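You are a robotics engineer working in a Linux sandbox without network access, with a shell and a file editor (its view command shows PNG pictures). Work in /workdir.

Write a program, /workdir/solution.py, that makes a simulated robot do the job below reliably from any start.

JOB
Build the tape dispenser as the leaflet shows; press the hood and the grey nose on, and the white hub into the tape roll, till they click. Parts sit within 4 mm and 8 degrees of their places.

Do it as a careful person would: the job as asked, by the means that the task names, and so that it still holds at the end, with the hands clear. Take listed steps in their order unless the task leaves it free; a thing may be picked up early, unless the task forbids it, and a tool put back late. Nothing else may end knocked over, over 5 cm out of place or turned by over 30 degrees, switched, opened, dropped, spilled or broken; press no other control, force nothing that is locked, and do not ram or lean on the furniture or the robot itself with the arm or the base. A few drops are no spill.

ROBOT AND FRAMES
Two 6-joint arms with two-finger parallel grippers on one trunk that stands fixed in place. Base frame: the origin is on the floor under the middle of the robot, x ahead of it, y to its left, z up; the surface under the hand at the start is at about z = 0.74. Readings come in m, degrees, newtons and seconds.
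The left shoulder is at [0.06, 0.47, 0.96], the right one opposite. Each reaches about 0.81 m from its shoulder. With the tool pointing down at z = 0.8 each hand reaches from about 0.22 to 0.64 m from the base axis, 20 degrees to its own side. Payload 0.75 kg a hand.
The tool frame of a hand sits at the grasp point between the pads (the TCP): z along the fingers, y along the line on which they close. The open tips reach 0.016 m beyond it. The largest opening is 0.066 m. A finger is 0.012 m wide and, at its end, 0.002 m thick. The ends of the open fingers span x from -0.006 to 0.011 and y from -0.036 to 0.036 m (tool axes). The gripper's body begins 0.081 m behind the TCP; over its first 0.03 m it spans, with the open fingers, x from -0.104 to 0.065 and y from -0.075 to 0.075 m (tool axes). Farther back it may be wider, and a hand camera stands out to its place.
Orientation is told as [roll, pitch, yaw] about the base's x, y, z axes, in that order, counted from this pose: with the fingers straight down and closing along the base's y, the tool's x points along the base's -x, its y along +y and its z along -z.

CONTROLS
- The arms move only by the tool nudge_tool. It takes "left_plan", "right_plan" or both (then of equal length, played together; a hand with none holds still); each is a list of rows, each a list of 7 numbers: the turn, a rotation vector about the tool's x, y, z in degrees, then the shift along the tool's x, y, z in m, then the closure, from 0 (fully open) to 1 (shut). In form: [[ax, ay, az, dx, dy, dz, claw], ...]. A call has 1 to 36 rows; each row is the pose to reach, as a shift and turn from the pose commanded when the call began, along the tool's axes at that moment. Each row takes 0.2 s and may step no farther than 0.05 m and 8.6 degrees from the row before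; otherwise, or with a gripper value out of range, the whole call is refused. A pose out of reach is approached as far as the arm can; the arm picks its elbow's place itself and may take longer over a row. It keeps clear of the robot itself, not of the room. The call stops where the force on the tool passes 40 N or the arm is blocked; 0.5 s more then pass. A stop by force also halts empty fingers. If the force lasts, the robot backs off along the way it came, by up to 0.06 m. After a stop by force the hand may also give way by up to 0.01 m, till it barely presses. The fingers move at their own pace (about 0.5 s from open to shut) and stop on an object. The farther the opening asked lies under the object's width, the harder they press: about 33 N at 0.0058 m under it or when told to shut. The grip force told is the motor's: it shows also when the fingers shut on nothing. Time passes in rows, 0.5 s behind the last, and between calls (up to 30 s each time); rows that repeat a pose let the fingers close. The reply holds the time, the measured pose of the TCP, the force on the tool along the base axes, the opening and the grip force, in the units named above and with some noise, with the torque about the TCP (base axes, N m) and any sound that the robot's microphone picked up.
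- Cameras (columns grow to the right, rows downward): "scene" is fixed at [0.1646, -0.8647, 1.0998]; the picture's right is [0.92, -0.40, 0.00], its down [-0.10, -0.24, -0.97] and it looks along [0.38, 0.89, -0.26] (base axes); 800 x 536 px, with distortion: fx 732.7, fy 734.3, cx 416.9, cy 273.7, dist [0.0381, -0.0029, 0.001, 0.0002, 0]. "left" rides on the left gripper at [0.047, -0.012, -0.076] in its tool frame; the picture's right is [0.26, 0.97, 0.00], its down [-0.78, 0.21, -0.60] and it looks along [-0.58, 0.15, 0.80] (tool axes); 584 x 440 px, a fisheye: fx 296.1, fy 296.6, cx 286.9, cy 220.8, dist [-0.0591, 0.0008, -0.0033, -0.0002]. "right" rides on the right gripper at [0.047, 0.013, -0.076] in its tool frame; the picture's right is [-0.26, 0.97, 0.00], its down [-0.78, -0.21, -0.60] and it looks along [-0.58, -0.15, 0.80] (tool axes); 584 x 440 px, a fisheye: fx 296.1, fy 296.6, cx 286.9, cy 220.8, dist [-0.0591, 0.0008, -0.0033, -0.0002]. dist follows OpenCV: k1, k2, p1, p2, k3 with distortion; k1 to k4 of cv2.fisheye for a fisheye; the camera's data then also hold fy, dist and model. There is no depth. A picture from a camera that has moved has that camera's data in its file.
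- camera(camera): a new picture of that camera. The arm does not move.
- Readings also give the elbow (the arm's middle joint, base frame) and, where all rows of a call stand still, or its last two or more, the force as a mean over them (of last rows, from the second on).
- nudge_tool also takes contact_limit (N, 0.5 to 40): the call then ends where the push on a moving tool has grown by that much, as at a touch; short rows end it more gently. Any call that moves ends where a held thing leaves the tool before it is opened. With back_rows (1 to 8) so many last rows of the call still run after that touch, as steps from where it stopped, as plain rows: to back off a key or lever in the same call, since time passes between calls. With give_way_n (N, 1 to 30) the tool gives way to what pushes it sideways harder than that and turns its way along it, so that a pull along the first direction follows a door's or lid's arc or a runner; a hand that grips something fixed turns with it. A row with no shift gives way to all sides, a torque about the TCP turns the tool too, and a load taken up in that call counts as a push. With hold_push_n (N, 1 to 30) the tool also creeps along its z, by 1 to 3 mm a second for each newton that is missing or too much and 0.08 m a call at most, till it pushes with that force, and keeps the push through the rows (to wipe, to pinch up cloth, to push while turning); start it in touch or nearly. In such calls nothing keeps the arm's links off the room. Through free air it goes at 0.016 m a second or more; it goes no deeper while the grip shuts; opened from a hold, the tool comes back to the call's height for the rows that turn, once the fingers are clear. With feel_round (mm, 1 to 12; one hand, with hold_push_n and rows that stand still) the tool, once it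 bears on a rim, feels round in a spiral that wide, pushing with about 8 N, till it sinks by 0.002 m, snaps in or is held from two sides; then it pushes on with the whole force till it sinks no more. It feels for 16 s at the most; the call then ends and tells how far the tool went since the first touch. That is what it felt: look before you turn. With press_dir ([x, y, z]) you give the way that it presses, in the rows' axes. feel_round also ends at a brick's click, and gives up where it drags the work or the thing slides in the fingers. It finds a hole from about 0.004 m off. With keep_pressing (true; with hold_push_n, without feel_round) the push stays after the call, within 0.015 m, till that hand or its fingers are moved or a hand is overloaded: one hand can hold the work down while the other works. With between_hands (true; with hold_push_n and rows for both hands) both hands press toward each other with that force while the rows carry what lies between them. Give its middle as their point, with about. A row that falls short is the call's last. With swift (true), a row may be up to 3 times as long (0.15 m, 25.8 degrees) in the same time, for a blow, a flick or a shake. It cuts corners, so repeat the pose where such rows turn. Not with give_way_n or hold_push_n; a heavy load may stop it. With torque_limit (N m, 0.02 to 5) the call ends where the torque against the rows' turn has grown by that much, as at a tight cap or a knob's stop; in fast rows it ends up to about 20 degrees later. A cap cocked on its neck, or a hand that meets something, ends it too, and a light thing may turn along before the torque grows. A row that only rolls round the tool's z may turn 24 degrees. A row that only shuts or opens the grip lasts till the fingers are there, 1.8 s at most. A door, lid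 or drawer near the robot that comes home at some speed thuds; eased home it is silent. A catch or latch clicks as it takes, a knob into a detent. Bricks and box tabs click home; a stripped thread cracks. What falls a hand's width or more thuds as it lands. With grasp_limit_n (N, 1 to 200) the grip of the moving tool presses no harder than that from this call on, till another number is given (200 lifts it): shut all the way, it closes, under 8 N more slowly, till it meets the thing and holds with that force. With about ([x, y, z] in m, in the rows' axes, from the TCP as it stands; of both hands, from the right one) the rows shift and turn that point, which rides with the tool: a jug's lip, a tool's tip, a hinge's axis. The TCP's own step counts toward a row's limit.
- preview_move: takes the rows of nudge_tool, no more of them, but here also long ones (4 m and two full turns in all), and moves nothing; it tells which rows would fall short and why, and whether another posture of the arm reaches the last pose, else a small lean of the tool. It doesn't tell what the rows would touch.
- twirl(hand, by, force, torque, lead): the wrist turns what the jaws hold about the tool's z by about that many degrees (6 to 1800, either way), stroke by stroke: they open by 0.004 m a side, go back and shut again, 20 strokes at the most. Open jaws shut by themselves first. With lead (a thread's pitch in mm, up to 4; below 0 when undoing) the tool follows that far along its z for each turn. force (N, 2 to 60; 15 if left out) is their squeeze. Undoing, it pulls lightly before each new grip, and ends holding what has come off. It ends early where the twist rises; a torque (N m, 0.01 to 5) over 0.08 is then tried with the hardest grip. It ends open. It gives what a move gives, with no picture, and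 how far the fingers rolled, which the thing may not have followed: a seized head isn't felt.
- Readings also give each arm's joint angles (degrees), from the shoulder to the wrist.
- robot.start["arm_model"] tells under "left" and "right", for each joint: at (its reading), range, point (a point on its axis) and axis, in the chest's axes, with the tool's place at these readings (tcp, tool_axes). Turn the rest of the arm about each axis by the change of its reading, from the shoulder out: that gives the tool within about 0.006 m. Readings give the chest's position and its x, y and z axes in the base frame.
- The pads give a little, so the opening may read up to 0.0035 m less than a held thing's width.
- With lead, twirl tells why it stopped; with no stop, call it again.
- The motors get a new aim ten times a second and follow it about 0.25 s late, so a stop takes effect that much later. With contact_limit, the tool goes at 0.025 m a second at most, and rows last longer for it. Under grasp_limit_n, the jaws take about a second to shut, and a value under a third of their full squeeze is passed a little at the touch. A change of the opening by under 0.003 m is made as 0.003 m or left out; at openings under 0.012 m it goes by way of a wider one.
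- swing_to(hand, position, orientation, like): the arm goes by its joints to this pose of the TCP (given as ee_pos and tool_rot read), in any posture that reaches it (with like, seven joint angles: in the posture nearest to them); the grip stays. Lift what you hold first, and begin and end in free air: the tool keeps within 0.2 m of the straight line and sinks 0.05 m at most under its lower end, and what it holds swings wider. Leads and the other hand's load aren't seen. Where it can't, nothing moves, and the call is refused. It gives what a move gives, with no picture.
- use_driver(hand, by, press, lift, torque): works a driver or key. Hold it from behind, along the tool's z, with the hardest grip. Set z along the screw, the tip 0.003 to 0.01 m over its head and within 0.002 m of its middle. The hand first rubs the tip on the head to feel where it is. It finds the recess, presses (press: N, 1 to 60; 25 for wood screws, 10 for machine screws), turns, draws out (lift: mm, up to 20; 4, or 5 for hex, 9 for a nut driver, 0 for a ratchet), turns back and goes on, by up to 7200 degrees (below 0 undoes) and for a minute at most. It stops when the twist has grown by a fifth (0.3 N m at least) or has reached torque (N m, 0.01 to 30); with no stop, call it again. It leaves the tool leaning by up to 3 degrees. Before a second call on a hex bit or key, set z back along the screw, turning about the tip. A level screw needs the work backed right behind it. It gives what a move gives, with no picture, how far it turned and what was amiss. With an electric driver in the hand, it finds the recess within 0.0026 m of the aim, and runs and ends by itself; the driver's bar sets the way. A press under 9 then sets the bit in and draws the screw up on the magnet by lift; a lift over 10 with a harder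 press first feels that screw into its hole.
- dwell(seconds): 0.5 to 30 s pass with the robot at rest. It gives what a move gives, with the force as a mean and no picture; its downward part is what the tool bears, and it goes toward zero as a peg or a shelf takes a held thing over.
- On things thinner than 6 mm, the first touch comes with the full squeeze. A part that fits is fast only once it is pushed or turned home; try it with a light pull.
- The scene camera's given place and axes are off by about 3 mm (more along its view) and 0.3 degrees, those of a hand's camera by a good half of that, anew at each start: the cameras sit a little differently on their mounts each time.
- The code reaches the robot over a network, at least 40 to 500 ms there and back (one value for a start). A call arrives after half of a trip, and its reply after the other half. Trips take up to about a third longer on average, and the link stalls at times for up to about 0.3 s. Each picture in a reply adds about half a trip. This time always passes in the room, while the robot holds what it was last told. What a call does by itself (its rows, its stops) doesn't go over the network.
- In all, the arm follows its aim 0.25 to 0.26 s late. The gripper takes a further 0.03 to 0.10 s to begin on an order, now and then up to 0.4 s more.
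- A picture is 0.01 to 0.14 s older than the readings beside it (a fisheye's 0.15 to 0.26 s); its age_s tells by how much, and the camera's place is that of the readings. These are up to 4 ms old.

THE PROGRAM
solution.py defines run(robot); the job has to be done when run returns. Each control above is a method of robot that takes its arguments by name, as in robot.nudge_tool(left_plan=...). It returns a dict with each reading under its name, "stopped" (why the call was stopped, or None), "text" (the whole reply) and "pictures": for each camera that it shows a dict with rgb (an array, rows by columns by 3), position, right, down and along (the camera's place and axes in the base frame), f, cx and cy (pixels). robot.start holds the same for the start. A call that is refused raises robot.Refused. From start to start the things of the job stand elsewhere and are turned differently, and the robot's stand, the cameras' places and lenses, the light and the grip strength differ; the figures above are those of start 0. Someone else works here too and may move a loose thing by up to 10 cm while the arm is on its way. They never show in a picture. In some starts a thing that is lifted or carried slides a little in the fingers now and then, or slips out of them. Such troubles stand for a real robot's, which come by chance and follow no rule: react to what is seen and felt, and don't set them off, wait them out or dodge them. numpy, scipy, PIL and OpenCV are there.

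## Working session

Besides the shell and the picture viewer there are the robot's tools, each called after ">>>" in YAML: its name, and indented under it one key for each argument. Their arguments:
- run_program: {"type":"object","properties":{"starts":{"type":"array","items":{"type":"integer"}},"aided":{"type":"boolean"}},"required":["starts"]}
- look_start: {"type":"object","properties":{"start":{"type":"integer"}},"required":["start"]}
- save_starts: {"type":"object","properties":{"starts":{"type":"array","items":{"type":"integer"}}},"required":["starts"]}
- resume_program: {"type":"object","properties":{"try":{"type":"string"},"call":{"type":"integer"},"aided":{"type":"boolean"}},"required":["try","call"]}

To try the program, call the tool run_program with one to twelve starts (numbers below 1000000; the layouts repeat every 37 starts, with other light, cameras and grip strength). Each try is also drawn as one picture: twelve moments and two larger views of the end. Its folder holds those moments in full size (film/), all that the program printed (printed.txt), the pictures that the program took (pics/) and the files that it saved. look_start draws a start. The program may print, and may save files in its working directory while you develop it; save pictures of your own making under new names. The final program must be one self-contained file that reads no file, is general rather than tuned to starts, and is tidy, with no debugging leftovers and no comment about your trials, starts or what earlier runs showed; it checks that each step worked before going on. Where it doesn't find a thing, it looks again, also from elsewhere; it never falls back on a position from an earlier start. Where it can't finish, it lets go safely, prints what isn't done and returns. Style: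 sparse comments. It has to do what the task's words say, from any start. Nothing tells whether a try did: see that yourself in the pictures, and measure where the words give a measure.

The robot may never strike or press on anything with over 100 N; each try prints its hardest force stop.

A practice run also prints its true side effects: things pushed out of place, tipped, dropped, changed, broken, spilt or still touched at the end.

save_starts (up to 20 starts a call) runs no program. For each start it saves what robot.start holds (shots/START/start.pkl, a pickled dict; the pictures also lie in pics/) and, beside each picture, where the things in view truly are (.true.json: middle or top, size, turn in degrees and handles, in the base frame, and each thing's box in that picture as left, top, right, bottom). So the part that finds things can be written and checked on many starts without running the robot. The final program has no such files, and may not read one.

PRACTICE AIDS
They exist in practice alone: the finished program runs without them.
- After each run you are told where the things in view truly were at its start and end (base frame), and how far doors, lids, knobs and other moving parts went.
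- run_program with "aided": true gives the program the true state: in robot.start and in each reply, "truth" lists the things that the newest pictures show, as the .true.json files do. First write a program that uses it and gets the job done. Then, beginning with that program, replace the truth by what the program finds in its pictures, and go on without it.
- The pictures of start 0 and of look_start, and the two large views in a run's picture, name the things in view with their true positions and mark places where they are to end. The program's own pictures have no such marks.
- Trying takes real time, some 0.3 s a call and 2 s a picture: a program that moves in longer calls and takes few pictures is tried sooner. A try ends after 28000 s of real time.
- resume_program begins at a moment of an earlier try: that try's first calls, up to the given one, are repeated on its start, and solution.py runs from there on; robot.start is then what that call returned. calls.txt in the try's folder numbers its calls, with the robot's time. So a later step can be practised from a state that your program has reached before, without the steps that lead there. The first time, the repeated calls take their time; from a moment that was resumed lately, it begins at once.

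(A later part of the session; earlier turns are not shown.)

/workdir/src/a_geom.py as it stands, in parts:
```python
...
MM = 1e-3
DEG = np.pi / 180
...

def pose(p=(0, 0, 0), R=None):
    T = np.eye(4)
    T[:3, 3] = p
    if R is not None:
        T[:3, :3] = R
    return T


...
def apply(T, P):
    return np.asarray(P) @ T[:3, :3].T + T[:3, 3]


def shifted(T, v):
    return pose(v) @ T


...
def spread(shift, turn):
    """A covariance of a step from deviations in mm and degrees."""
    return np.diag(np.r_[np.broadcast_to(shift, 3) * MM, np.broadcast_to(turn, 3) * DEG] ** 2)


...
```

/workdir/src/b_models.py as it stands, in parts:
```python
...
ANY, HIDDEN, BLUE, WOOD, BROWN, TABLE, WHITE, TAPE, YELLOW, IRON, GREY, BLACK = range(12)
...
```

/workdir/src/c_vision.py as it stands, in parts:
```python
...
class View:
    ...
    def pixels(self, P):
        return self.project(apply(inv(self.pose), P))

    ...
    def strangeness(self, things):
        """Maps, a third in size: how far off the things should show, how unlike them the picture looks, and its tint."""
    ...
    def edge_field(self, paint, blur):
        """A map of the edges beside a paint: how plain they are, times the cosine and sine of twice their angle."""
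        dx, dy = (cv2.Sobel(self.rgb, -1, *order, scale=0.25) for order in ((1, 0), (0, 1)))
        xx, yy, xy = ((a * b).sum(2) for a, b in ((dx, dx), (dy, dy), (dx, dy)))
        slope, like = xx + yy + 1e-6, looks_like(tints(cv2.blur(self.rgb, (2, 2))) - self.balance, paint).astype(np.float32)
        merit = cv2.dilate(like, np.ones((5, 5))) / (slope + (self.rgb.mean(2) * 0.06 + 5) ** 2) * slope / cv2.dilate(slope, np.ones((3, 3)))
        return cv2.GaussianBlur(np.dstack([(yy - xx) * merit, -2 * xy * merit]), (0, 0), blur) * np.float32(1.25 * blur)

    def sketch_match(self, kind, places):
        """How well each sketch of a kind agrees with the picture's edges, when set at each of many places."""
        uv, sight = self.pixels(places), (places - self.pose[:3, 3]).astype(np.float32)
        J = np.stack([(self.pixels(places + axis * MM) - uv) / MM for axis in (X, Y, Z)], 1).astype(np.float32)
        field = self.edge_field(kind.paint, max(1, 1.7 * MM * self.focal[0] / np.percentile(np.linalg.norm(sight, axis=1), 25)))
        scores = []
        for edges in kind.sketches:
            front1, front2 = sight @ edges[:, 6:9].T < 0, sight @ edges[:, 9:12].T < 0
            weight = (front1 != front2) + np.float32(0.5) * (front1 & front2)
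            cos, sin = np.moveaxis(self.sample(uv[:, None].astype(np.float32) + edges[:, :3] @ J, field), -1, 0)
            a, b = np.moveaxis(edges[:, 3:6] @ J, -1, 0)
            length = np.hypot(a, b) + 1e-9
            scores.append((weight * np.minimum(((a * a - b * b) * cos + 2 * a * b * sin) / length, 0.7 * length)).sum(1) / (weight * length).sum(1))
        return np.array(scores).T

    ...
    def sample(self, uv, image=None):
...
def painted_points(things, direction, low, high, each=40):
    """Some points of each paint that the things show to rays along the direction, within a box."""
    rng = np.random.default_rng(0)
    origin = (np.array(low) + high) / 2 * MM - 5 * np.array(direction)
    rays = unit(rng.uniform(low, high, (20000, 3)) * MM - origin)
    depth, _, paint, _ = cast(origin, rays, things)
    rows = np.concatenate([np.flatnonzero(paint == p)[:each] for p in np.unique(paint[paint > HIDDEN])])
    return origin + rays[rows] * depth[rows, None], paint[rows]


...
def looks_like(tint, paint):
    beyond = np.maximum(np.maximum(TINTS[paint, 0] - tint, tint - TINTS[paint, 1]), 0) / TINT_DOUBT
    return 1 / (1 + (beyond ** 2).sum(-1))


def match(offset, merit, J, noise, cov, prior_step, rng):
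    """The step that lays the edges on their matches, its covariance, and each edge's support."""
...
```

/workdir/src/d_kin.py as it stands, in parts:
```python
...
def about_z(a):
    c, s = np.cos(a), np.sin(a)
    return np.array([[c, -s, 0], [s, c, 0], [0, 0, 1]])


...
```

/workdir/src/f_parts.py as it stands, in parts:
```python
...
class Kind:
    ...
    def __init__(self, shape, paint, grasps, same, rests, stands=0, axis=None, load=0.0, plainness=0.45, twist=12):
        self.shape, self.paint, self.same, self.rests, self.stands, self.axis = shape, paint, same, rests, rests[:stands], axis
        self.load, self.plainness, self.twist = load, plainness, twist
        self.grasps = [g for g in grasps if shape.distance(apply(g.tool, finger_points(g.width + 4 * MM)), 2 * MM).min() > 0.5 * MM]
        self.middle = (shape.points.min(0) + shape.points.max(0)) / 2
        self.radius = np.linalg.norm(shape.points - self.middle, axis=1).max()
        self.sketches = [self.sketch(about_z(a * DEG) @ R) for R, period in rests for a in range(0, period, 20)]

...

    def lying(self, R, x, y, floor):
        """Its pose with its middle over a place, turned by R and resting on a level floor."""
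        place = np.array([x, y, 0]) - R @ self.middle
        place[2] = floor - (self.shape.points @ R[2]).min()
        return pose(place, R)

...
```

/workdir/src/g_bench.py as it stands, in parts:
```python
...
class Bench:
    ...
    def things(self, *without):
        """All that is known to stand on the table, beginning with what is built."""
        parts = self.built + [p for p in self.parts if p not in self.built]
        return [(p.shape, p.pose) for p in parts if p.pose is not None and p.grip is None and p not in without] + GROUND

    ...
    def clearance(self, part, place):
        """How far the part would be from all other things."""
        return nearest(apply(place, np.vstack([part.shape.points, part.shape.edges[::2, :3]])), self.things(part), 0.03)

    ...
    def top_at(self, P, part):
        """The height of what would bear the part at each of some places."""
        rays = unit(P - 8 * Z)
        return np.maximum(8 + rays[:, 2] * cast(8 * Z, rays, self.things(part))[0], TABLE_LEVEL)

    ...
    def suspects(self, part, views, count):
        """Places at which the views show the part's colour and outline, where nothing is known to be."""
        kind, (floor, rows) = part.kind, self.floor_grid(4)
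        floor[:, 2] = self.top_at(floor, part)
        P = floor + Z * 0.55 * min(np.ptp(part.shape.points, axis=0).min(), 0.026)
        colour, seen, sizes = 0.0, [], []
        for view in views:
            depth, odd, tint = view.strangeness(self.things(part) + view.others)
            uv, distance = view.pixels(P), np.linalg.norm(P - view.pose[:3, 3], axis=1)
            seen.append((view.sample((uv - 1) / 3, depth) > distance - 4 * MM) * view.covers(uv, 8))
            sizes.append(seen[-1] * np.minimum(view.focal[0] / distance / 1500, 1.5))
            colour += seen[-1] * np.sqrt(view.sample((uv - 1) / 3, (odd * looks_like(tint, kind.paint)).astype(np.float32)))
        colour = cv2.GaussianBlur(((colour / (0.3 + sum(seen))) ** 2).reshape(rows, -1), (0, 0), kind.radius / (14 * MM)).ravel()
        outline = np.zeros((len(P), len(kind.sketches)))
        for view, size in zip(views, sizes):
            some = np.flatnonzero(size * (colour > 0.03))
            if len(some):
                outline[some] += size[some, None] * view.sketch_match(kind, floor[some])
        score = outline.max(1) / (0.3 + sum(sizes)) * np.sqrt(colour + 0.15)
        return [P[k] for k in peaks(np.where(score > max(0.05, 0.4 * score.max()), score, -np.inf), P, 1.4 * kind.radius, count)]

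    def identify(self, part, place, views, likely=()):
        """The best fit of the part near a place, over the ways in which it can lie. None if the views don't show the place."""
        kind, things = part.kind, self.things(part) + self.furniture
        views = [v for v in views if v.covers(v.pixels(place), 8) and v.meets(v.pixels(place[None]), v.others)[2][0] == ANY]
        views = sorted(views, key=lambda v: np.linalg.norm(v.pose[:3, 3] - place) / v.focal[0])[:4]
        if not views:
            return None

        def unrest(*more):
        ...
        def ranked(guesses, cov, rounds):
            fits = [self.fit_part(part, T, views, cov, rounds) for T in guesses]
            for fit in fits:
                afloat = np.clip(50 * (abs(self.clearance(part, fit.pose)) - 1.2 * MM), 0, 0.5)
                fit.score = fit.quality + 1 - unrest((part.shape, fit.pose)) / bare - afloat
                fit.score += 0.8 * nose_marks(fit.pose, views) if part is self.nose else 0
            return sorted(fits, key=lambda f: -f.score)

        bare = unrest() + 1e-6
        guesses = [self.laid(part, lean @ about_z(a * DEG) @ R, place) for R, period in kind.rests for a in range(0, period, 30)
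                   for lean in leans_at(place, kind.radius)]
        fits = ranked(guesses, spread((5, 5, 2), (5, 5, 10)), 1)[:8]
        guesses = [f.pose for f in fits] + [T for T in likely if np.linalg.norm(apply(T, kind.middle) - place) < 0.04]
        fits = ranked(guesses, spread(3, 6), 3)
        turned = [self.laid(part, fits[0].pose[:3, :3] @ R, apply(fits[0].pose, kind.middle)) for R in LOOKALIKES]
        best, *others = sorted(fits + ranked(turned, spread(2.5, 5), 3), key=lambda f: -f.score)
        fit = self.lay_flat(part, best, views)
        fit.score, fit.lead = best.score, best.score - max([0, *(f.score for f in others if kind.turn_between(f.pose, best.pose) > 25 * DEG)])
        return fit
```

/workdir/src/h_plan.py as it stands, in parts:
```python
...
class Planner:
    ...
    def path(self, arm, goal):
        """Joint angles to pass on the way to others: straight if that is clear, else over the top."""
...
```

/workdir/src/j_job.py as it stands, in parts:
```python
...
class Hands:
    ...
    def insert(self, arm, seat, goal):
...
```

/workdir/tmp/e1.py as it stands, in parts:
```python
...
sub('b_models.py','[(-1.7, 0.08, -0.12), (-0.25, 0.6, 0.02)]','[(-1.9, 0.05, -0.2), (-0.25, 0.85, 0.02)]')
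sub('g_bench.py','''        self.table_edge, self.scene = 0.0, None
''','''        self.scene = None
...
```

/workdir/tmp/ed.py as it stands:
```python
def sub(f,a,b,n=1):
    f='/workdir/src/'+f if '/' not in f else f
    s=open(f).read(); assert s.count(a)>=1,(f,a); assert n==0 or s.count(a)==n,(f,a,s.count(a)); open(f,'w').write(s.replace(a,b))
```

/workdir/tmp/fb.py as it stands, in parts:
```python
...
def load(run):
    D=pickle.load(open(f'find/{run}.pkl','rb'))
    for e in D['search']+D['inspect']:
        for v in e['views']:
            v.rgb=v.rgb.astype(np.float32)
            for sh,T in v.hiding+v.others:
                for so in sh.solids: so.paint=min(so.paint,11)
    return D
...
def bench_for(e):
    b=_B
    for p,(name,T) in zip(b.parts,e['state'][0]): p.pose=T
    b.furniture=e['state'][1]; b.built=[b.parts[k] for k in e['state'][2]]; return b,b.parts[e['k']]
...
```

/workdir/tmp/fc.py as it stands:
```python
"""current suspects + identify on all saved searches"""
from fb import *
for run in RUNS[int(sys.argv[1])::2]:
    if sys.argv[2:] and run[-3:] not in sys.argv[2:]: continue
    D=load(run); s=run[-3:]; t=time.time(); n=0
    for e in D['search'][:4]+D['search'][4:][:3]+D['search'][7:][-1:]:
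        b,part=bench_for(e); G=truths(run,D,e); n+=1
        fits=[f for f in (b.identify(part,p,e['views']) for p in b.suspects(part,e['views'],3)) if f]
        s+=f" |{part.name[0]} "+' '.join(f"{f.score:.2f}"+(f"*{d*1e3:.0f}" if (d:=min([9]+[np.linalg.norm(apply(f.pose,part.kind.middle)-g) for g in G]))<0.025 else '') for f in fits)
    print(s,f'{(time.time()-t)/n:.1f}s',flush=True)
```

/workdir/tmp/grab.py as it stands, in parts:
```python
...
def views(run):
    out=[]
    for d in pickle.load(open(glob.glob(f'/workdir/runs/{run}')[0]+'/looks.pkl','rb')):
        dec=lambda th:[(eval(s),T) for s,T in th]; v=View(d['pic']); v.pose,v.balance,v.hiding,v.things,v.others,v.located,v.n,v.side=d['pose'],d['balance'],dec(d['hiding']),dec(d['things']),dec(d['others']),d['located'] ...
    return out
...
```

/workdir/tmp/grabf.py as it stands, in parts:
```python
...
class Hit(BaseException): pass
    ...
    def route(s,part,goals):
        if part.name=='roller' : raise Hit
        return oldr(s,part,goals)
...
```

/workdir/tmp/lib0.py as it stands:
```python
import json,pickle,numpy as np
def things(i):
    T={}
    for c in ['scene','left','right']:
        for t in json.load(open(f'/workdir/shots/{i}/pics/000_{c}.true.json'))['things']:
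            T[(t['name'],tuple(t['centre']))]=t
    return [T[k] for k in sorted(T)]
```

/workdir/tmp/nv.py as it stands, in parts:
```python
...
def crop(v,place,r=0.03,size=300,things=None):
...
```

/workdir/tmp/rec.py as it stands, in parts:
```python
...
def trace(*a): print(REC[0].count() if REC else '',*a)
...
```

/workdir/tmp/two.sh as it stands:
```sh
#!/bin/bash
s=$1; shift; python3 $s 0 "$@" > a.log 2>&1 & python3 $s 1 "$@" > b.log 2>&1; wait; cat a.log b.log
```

View /workdir/tmp/o.png

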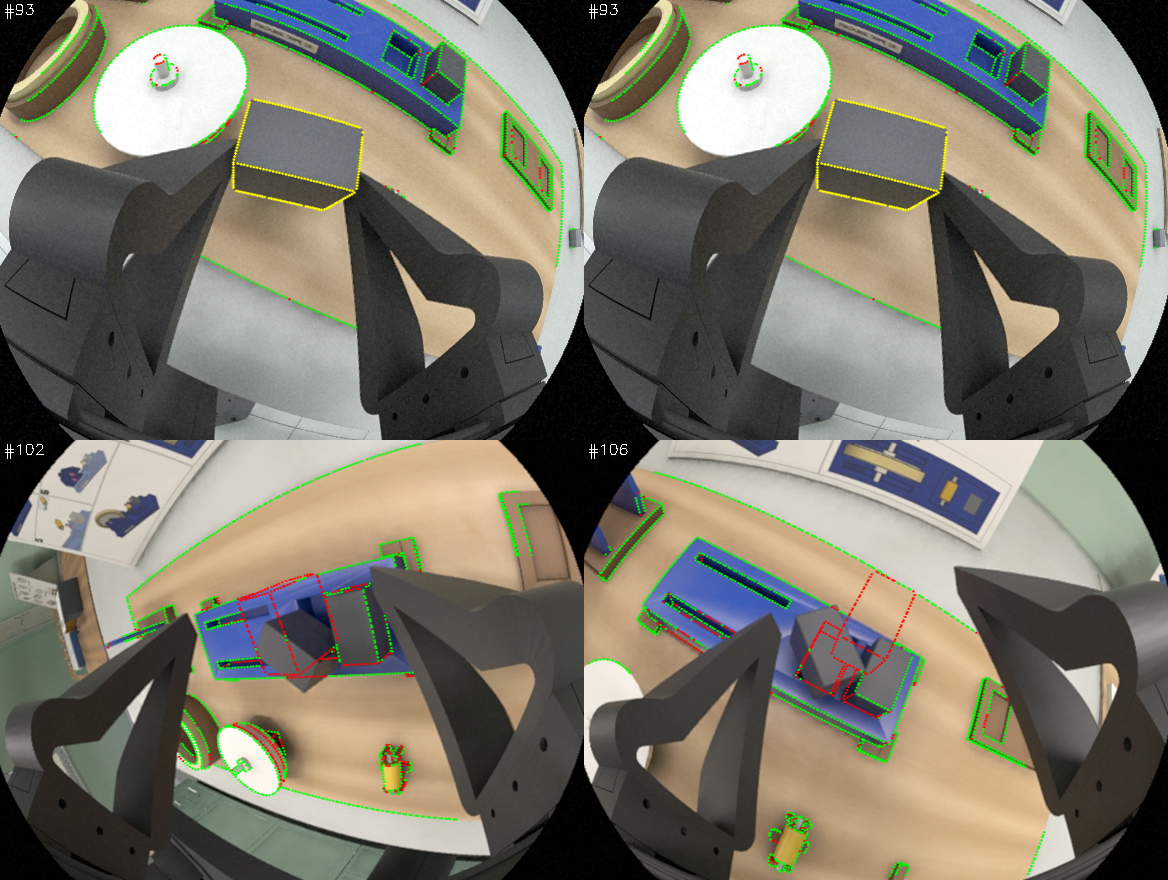

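```bash
cd /workdir/tmp && cat > falls.py <<'EOF'
import pickle,glob,re,numpy as np,sys
for d in sorted(glob.glob('/workdir/runs/0[12]*')):
    try: L=pickle.load(open(d+'/log.pkl','rb'))['log']; tr=open(d+'/trace.txt').read().split('\n')
    except Exception: continue
    for i,l in enumerate(tr):
        if 'has fallen' in l:
            n=int(re.match(r'#(\d+)',tr[i-1]).group(1)); route=[x for x in tr[:i] if ' route ' in x][-1]; lifts=sum('at grasp' in x and 'grip' in y for x,y in zip(tr[:i],tr[1:i]))
            print(d[-12:],l,'lift',lifts,route[:110])
            for k in range(n-3,n+1):
                nm,kw,r=L[k]
                if nm=='nudge_tool':
                    s='left' if 'left_plan' in kw else 'right'
                    print('    ',k+1,len(kw[s+'_plan']),'t',r['time'],'gap',r[s+'_finger_gap'],'grip',r[s+'_finger_force'],'z',r[s+'_ee_pos'][2],str(r['stopped'])[:70],r.get('heard',''))
EOF
python3 falls.py
```

```text
s/015_start1 The weight has fallen. lift 1 #61/p12 weight route 0.6 1 [('left', 40, False, 'seat', 40)]
     63 8 t 135.0 gap 0.0394 grip 32.8 z 0.8999 None 
     64 22 t 140.2 gap 0.0394 grip 32.8 z 0.8968 None 
     65 21 t 144.7 gap 0.0 grip 19.1 z 0.9526 stopped in row 18 (left hand): the held thing left the tool; the comma thud
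     66 3 t 145.9 gap 0.0 grip 18.3 z 0.9525 None thud
/015_start28 The weight has fallen. lift 3 #105/p30 weight route 0.7 1 [('right', 40, False, 'seat', 20)]
     104 4 t 251.3 gap 0.0402 grip 0.0 z 0.8313 None 
     106 5 t 253.2 gap 0.0 grip 24.6 z 0.8351 stopped in row 1 (right hand): the held thing left the tool; the comma 
     107 3 t 254.5 gap 0.0 grip 24.9 z 0.8352 None 
018_start116 The nose has fallen. lift 10 #773/p247 nose route 1.3 1 [('right', 25, False, 'seat', 31)]
     772 4 t 1740.3 gap 0.0246 grip 32.8 z 0.8183 None 
     774 3 t 1743.4 gap 0.0 grip 23.0 z 0.8338 stopped in row 3 (right hand): the held thing left the tool; the comma 
     775 3 t 1744.7 gap 0.0 grip 22.8 z 0.8338 None thud, thud
019_start163 The weight has fallen. lift 1 #23/p8 weight route 4.2 0 [('left', 24, False, 'seat', 45)]
     29 3 t 94.5 gap 0.0236 grip 32.6 z 0.7906 None 
     31 5 t 97.7 gap 0.0 grip 26.5 z 0.8384 stopped in row 5 (left hand): the held thing left the tool; the comman 
     32 3 t 99.1 gap 0.0 grip 25.8 z 0.8395 None 
019_start163 The weight has fallen. lift 3 #76/p27 weight route 4.3 1 [('right', 40, False, 'board', 1), ('right', 40, False, 'seat', 40)]
     75 4 t 208.1 gap 0.0395 grip 32.9 z 0.8032 None 
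     77 29 t 214.7 gap 0.0 grip 25.8 z 0.803 stopped in row 15 (right hand): the held thing left the tool; the comm 
     78 3 t 216.3 gap 0.0 grip 25.6 z 0.8032 None 
020_start187 The weight has fallen. lift 2 #58/p18 weight route 2.3 0 [('right', 40, False, 'seat', 20)]
     64 3 t 190.4 gap 0.0396 grip 32.7 z 0.7754 None 
     66 4 t 193.3 gap 0.0 grip 21.8 z 0.8167 stopped in row 4 (right hand): the held thing left the tool; the comma 
     67 3 t 194.7 gap 0.0 grip 21.0 z 0.8168 None 
020_start194 The weight has fallen. lift 2 #68/p21 weight route 3.9 0 [('right', 40, False, 'seat', 30)]
     74 3 t 203.3 gap 0.0396 grip 30.8 z 0.7825 None 
     76 10 t 206.2 gap 0.0402 grip 0.0 z 0.8246 None 
     77 3 t 207.2 gap 0.0 grip 22.3 z 0.8267 stopped in row 1 (right hand): the held thing left the tool; the comma 
020_start205 The hub with the roll has fallen. lift 9 #297/p97 hub with the roll route 7.0 0 [('left', 6, False, 'air', 50), ('right', 17, False, 'seat', 60)]
     304 3 t 541.0 gap 0.0047 grip 32.5 z 0.8101 None 
     306 4 t 543.8 gap 0.0 grip 25.8 z 0.8485 stopped in row 4 (left hand): the held thing left the tool; the comman 
     307 3 t 545.1 gap 0.0 grip 25.7 z 0.8485 None 
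020_start209 The weight has fallen. lift 1 #39/p13 weight route 4.6 1 [('left', 40, False, 'board', 40), ('right', 24, False, 'seat', 30)]
     40 11 t 146.5 gap 0.0396 grip 32.4 z 0.8714 None 
     41 36 t 154.6 gap 0.0298 grip 0.0 z 0.8506 None 
     42 1 t 155.8 gap 0.0 grip 23.2 z 0.8492 stopped in row 1 (left hand): the held thing left the tool; the comman 
     43 3 t 157.2 gap 0.0 grip 23.0 z 0.8492 None 
020_start214 The weight has fallen. lift 3 #93/p30 weight route 3.2 1 [('left', 40, False, 'seat', 45)]
     94 5 t 231.0 gap 0.0395 grip 33.1 z 0.8729 None 
     95 20 t 235.7 gap 0.0395 grip 32.8 z 0.8358 None 
     96 17 t 240.0 gap 0.0 grip 23.2 z 0.9205 stopped in row 17 (left hand): the held thing left the tool; the comma 
     97 3 t 241.2 gap 0.0 grip 23.1 z 0.9202 None 
```

```bash
cd /workdir/tmp && sed -i 's/^    try:$/    if "214" in run: R.stop=125\n    try:/' grabf.py && (python3 grabf.py x 020_start214 020_start209 > g1.log 2>&1 & python3 grabf.py x 020_start187 020_start194 020_start186 > g2.log 2>&1; wait); cat g1.log g2.log
cat > /tmp/e3.py <<'EOF'
import sys; sys.path.insert(0,'/workdir/tmp')
from ed import sub
sub('c_vision.py', '''    def sketch_match(self, kind, places):
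        """How well each sketch of a kind agrees with the picture's edges, when set at each of many places."""''',
'''    def sketch_match(self, sketches, paint, places, tolerance):
        """How well each sketch of a thing's edges agrees with the picture, when set at each of many places."""''')
sub('c_vision.py', "self.edge_field(kind.paint, max(1, 1.7 * MM * self.focal[0]", "self.edge_field(paint, max(1, tolerance * self.focal[0]")
sub('c_vision.py', "for edges in kind.sketches:", "for edges in sketches:")
s=open('/workdir/src/f_parts.py').read()
a=s.index('        self.sketches = ['); b=s.index('    def lying(')
s=s[:a]+'''        self.thickness = np.ptp(shape.points, axis=0).min()

    def sketches(self, poses):
        """Some of its outer edges, at each of the poses."""
        edges, hull = self.shape.edges, ConvexHull(self.shape.points).equations
        outer = (edges[:, :3] @ hull[:, :3].T + hull[:, 3]).max(1) > -1.5 * MM
        edges = edges[outer & ((edges[:, 6:9] * edges[:, 9:12]).sum(1) < 0.9)]
        edges = edges[np.linspace(0, len(edges) - 1, 40).astype(int)]
        return [np.c_[apply(T, edges[:, :3]), (edges[:, 3:12].reshape(-1, 3) @ T[:3, :3].T).reshape(-1, 9)].astype(np.float32) for T in poses]

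    def tumbles(self):
        """Poses with its middle at the origin, turned in all ways that differ."""
        turns = random_turns(4000)
        return [pose(-R @ self.middle, R) for R in turns[np.einsum("nij,sji->ns", turns, self.same).argmax(1) == 0]]

'''+s[b:]
open('/workdir/src/f_parts.py','w').write(s)
sub('a_geom.py', '''def pose(p=(0, 0, 0), R=None):''', '''def random_turns(count):
    return Rotation.from_quat(np.random.default_rng(0).normal(size=(count, 4))).as_matrix()


def pose(p=(0, 0, 0), R=None):''')
sub('h_plan.py', '''        rng = np.random.default_rng(0)
        middles = apply(self.bench.arms[0].to_work, rng.uniform((0.33, -0.1, 0.87), (0.47, 0.1, 0.96), (700, 3)))
        return [pose(p, R) for p, R in zip(middles, Rotation.from_quat(rng.normal(size=(700, 4))).as_matrix())]''',
'''        middles = np.random.default_rng(1).uniform((0.33, -0.1, 0.87), (0.47, 0.1, 0.96), (700, 3))
        return [pose(p, R) for p, R in zip(apply(self.bench.arms[0].to_work, middles), random_turns(700))]''')
sub('g_bench.py', '''        floor[:, 2] = self.top_at(floor, part)
        P = floor + Z * 0.55 * min(np.ptp(part.shape.points, axis=0).min(), 0.026)
''', '''        spanned = cv2.getStructuringElement(cv2.MORPH_ELLIPSE, (1 + 2 * int(kind.radius / (14 * MM)),) * 2)
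        floor[:, 2] = cv2.dilate(self.top_at(floor, part).reshape(rows, -1), spanned).ravel()
        P = floor + Z * 0.55 * min(kind.thickness, 0.026)
''')
sub('g_bench.py', '''        outline = np.zeros((len(P), len(kind.sketches)))
''', '''        sketches = kind.sketches(kind.lying(about_z(a * DEG) @ R, 0, 0, 0) for R, period in kind.rests for a in range(0, period, 20))
        outline = np.zeros((len(P), len(sketches)))
''')
sub('g_bench.py', "view.sketch_match(kind, floor[some])", "view.sketch_match(sketches, kind.paint, floor[some], 1.7 * MM)")
sub('g_bench.py', '''    def identify(self, part, place, views, likely=()):''', '''    def tumbled(self, part, place, views):
        """Poses near a place, turned anyhow, at which the part's outline agrees best with the views."""
        kind, poses = part.kind, part.kind.tumbles()
        places, sketches = place + np.mgrid[-3:4, -3:4, -2:5].reshape(3, -1).T * kind.radius / 7, kind.sketches(poses)
        score = sum(view.sketch_match(sketches, kind.paint, places, kind.radius / 14) for view in views)
        return [shifted(poses[k], places[score[:, k].argmax()]) for k in np.argsort(-score.max(0))[:12]]

    def identify(self, part, place, views, likely=()):''')
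sub('g_bench.py', '''        fits = ranked(guesses, spread((5, 5, 2), (5, 5, 10)), 1)[:8]
''', '''        fits = ranked(guesses, spread((5, 5, 2), (5, 5, 10)), 1)[:8] + ranked(self.tumbled(part, place, views), spread(3, 8), 2)[:3]
''')
EOF
python3 /tmp/e3.py; time ./two.sh fc.py 214 209 187 194 173 149 186
```

```text
020_start214 11 3 125
020_start209 4 5 232
020_start187 4 5 183
020_start194 6 7 218
020_start186 4 4 211
149 |h 0.81*0 |w 1.29*0 1.18*0 |w 1.18*0 |n 1.11*2 0.34 0.55*11 |n 1.27*1 0.91 0.46 |n 1.33*2 0.57 0.20 |n 1.33*2 0.57 0.16 |n 0.95*4 0.65 0.38 15.5s
186 |h 0.97*1 |w 1.47*0 1.45*1 |w 1.45*1 0.56 |n 1.55*0 0.78 0.35 14.0s
194 |h 1.01*0 |w 1.54*0 1.46*0 |w 1.46*0 |n 1.52 0.42 0.68 |w 1.44*0 |n 0.79*1 0.17 0.72 11.1s
214 |h 0.91 -1.09 |w 1.39*0 1.36*0 |w 1.39*0 0.49 |n 1.44 |w 0.07 0.02 0.13 |w 0.07 0.02 0.13 |w 0.02 0.13 0.23 |w 0.32 0.27 0.28 8.8s
173 |h 0.90 -2.66 |w 1.23*0 1.23*0 |w 1.23*0 0.29 |n 1.27 0.65 -0.03 |w 1.27*3 0.27 0.35 |w 1.28*0 0.21 0.17 |w 1.26*0 0.21 0.21 |w 1.21*0 0.37 0.28 13.3s
187 |h 0.86*0 |w 1.31*0 1.44*1 |w 1.31*0 |n 1.30*0 9.7s
209 |h 1.09*0 |w 1.41*0 1.47*0 |w 1.41*0 |n 1.42*0 0.43 11.4s
real	5m19.642s
user	8m23.818s
sys	0m1.715s
```

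```bash
cd /workdir/tmp && cat > d214.py <<'EOF'
from fb import *
from nv import crop
D=load('020_start214'); e=D['search'][4]; b,part=bench_for(e); V=e['views']; print(len(V),[v.side for v in V],D['inspect'][-1]['before'][:3,3])
place=np.array([-12,-28,34])*MM
t=time.time(); f=b.identify(part,place,V); print(time.time()-t,f.score,f.quality,f.lead,f.pose.round(3),b.clearance(part,f.pose))
ims=[]; ims2=[]
for v in V:
    ims.append(crop(v,place,0.06,400,[([(part.shape,f.pose)],(0,255,0))]))
    depth,odd,tint=v.strangeness(b.things(part)+v.others)
    w=copy.copy(v); m=np.dstack([odd,looks_like(tint,IRON),odd*looks_like(tint,IRON)]); w.rgb=cv2.resize((m*255).astype(np.float32),None,fx=3,fy=3,interpolation=0); ims2.append(crop(w,place,0.06,400))
    print(v.sample((v.pixels(f.pose[None,:3,3])-1)/3,tint))
cv2.imwrite('o.png',np.vstack([np.hstack(ims),np.hstack(ims2)]))
EOF
python3 d214.py
```

```text
3 ['right', 'right', None] [ 0.01 -0.05  0.06]
2.3728187084198 1.1768439299523759 0.7766991057486351 0.38076966981496674 [[ 0.66  0.75  0.   -0.01]
 [ 0.75 -0.66 -0.   -0.03]
 [-0.    0.   -1.    0.04]
 [ 0.    0.    0.    1.  ]] 0.00014762046790519484
[[-1.19  0.64 -0.14]]
[[-0.43  0.49 -0.07]]
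[[-1.24  0.46 -0.02]]
```

View /workdir/tmp/o.png

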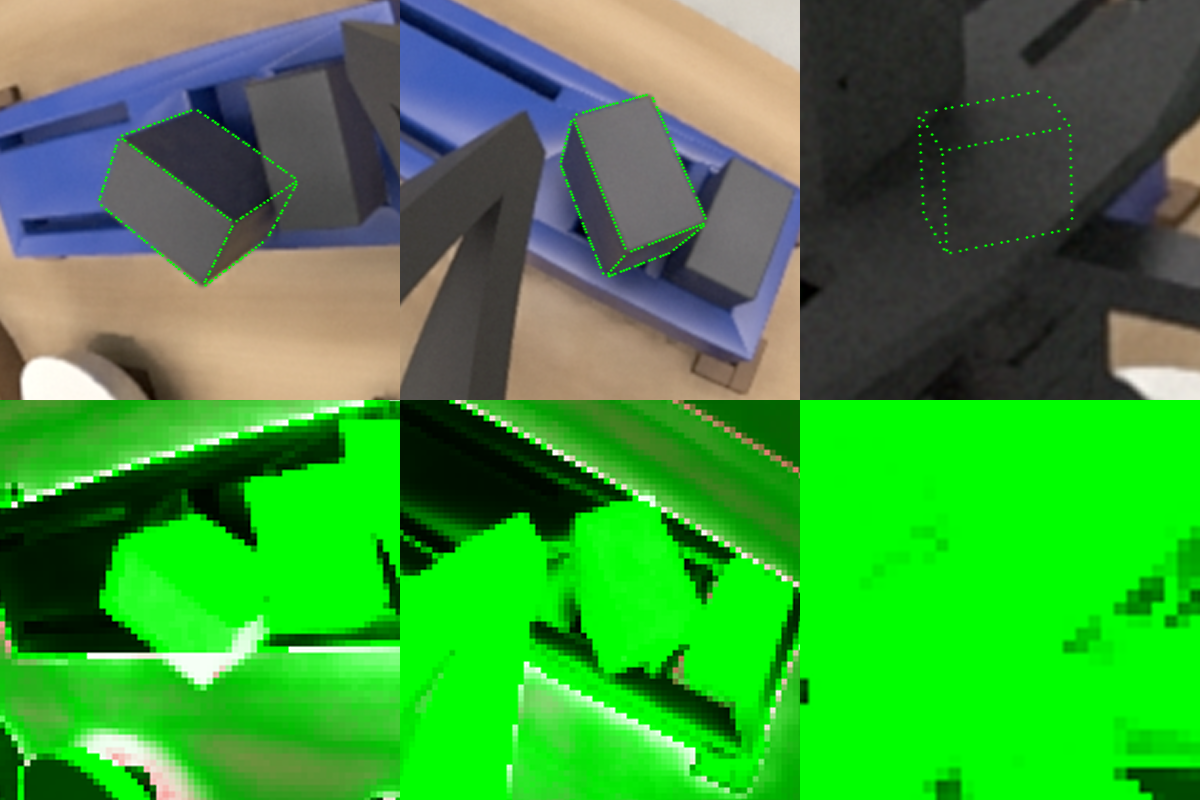

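```bash
cd /workdir && ls && wc -l src/* && cat build.sh
```

```text
__pycache__
build.sh
pics
runs
shots
solution.py
src
start0
tmp
versions
   235 src/a_geom.py
    84 src/b_models.py
   324 src/c_vision.py
    70 src/d_kin.py
   290 src/e_arm.py
   165 src/f_parts.py
   306 src/g_bench.py
   309 src/h_plan.py
   140 src/i_find.py
   329 src/j_job.py
  2252 total
#!/bin/bash
# build.sh [extra dev files appended]; without extras the lines marked "# DEV" are stripped
cd /workdir
if [ $# -eq 0 ]; then cat src/*.py | grep -v '# DEV$' > solution.py; else cat src/*.py "$@" > solution.py; fi
python3 -m py_compile solution.py && wc -l solution.py
```

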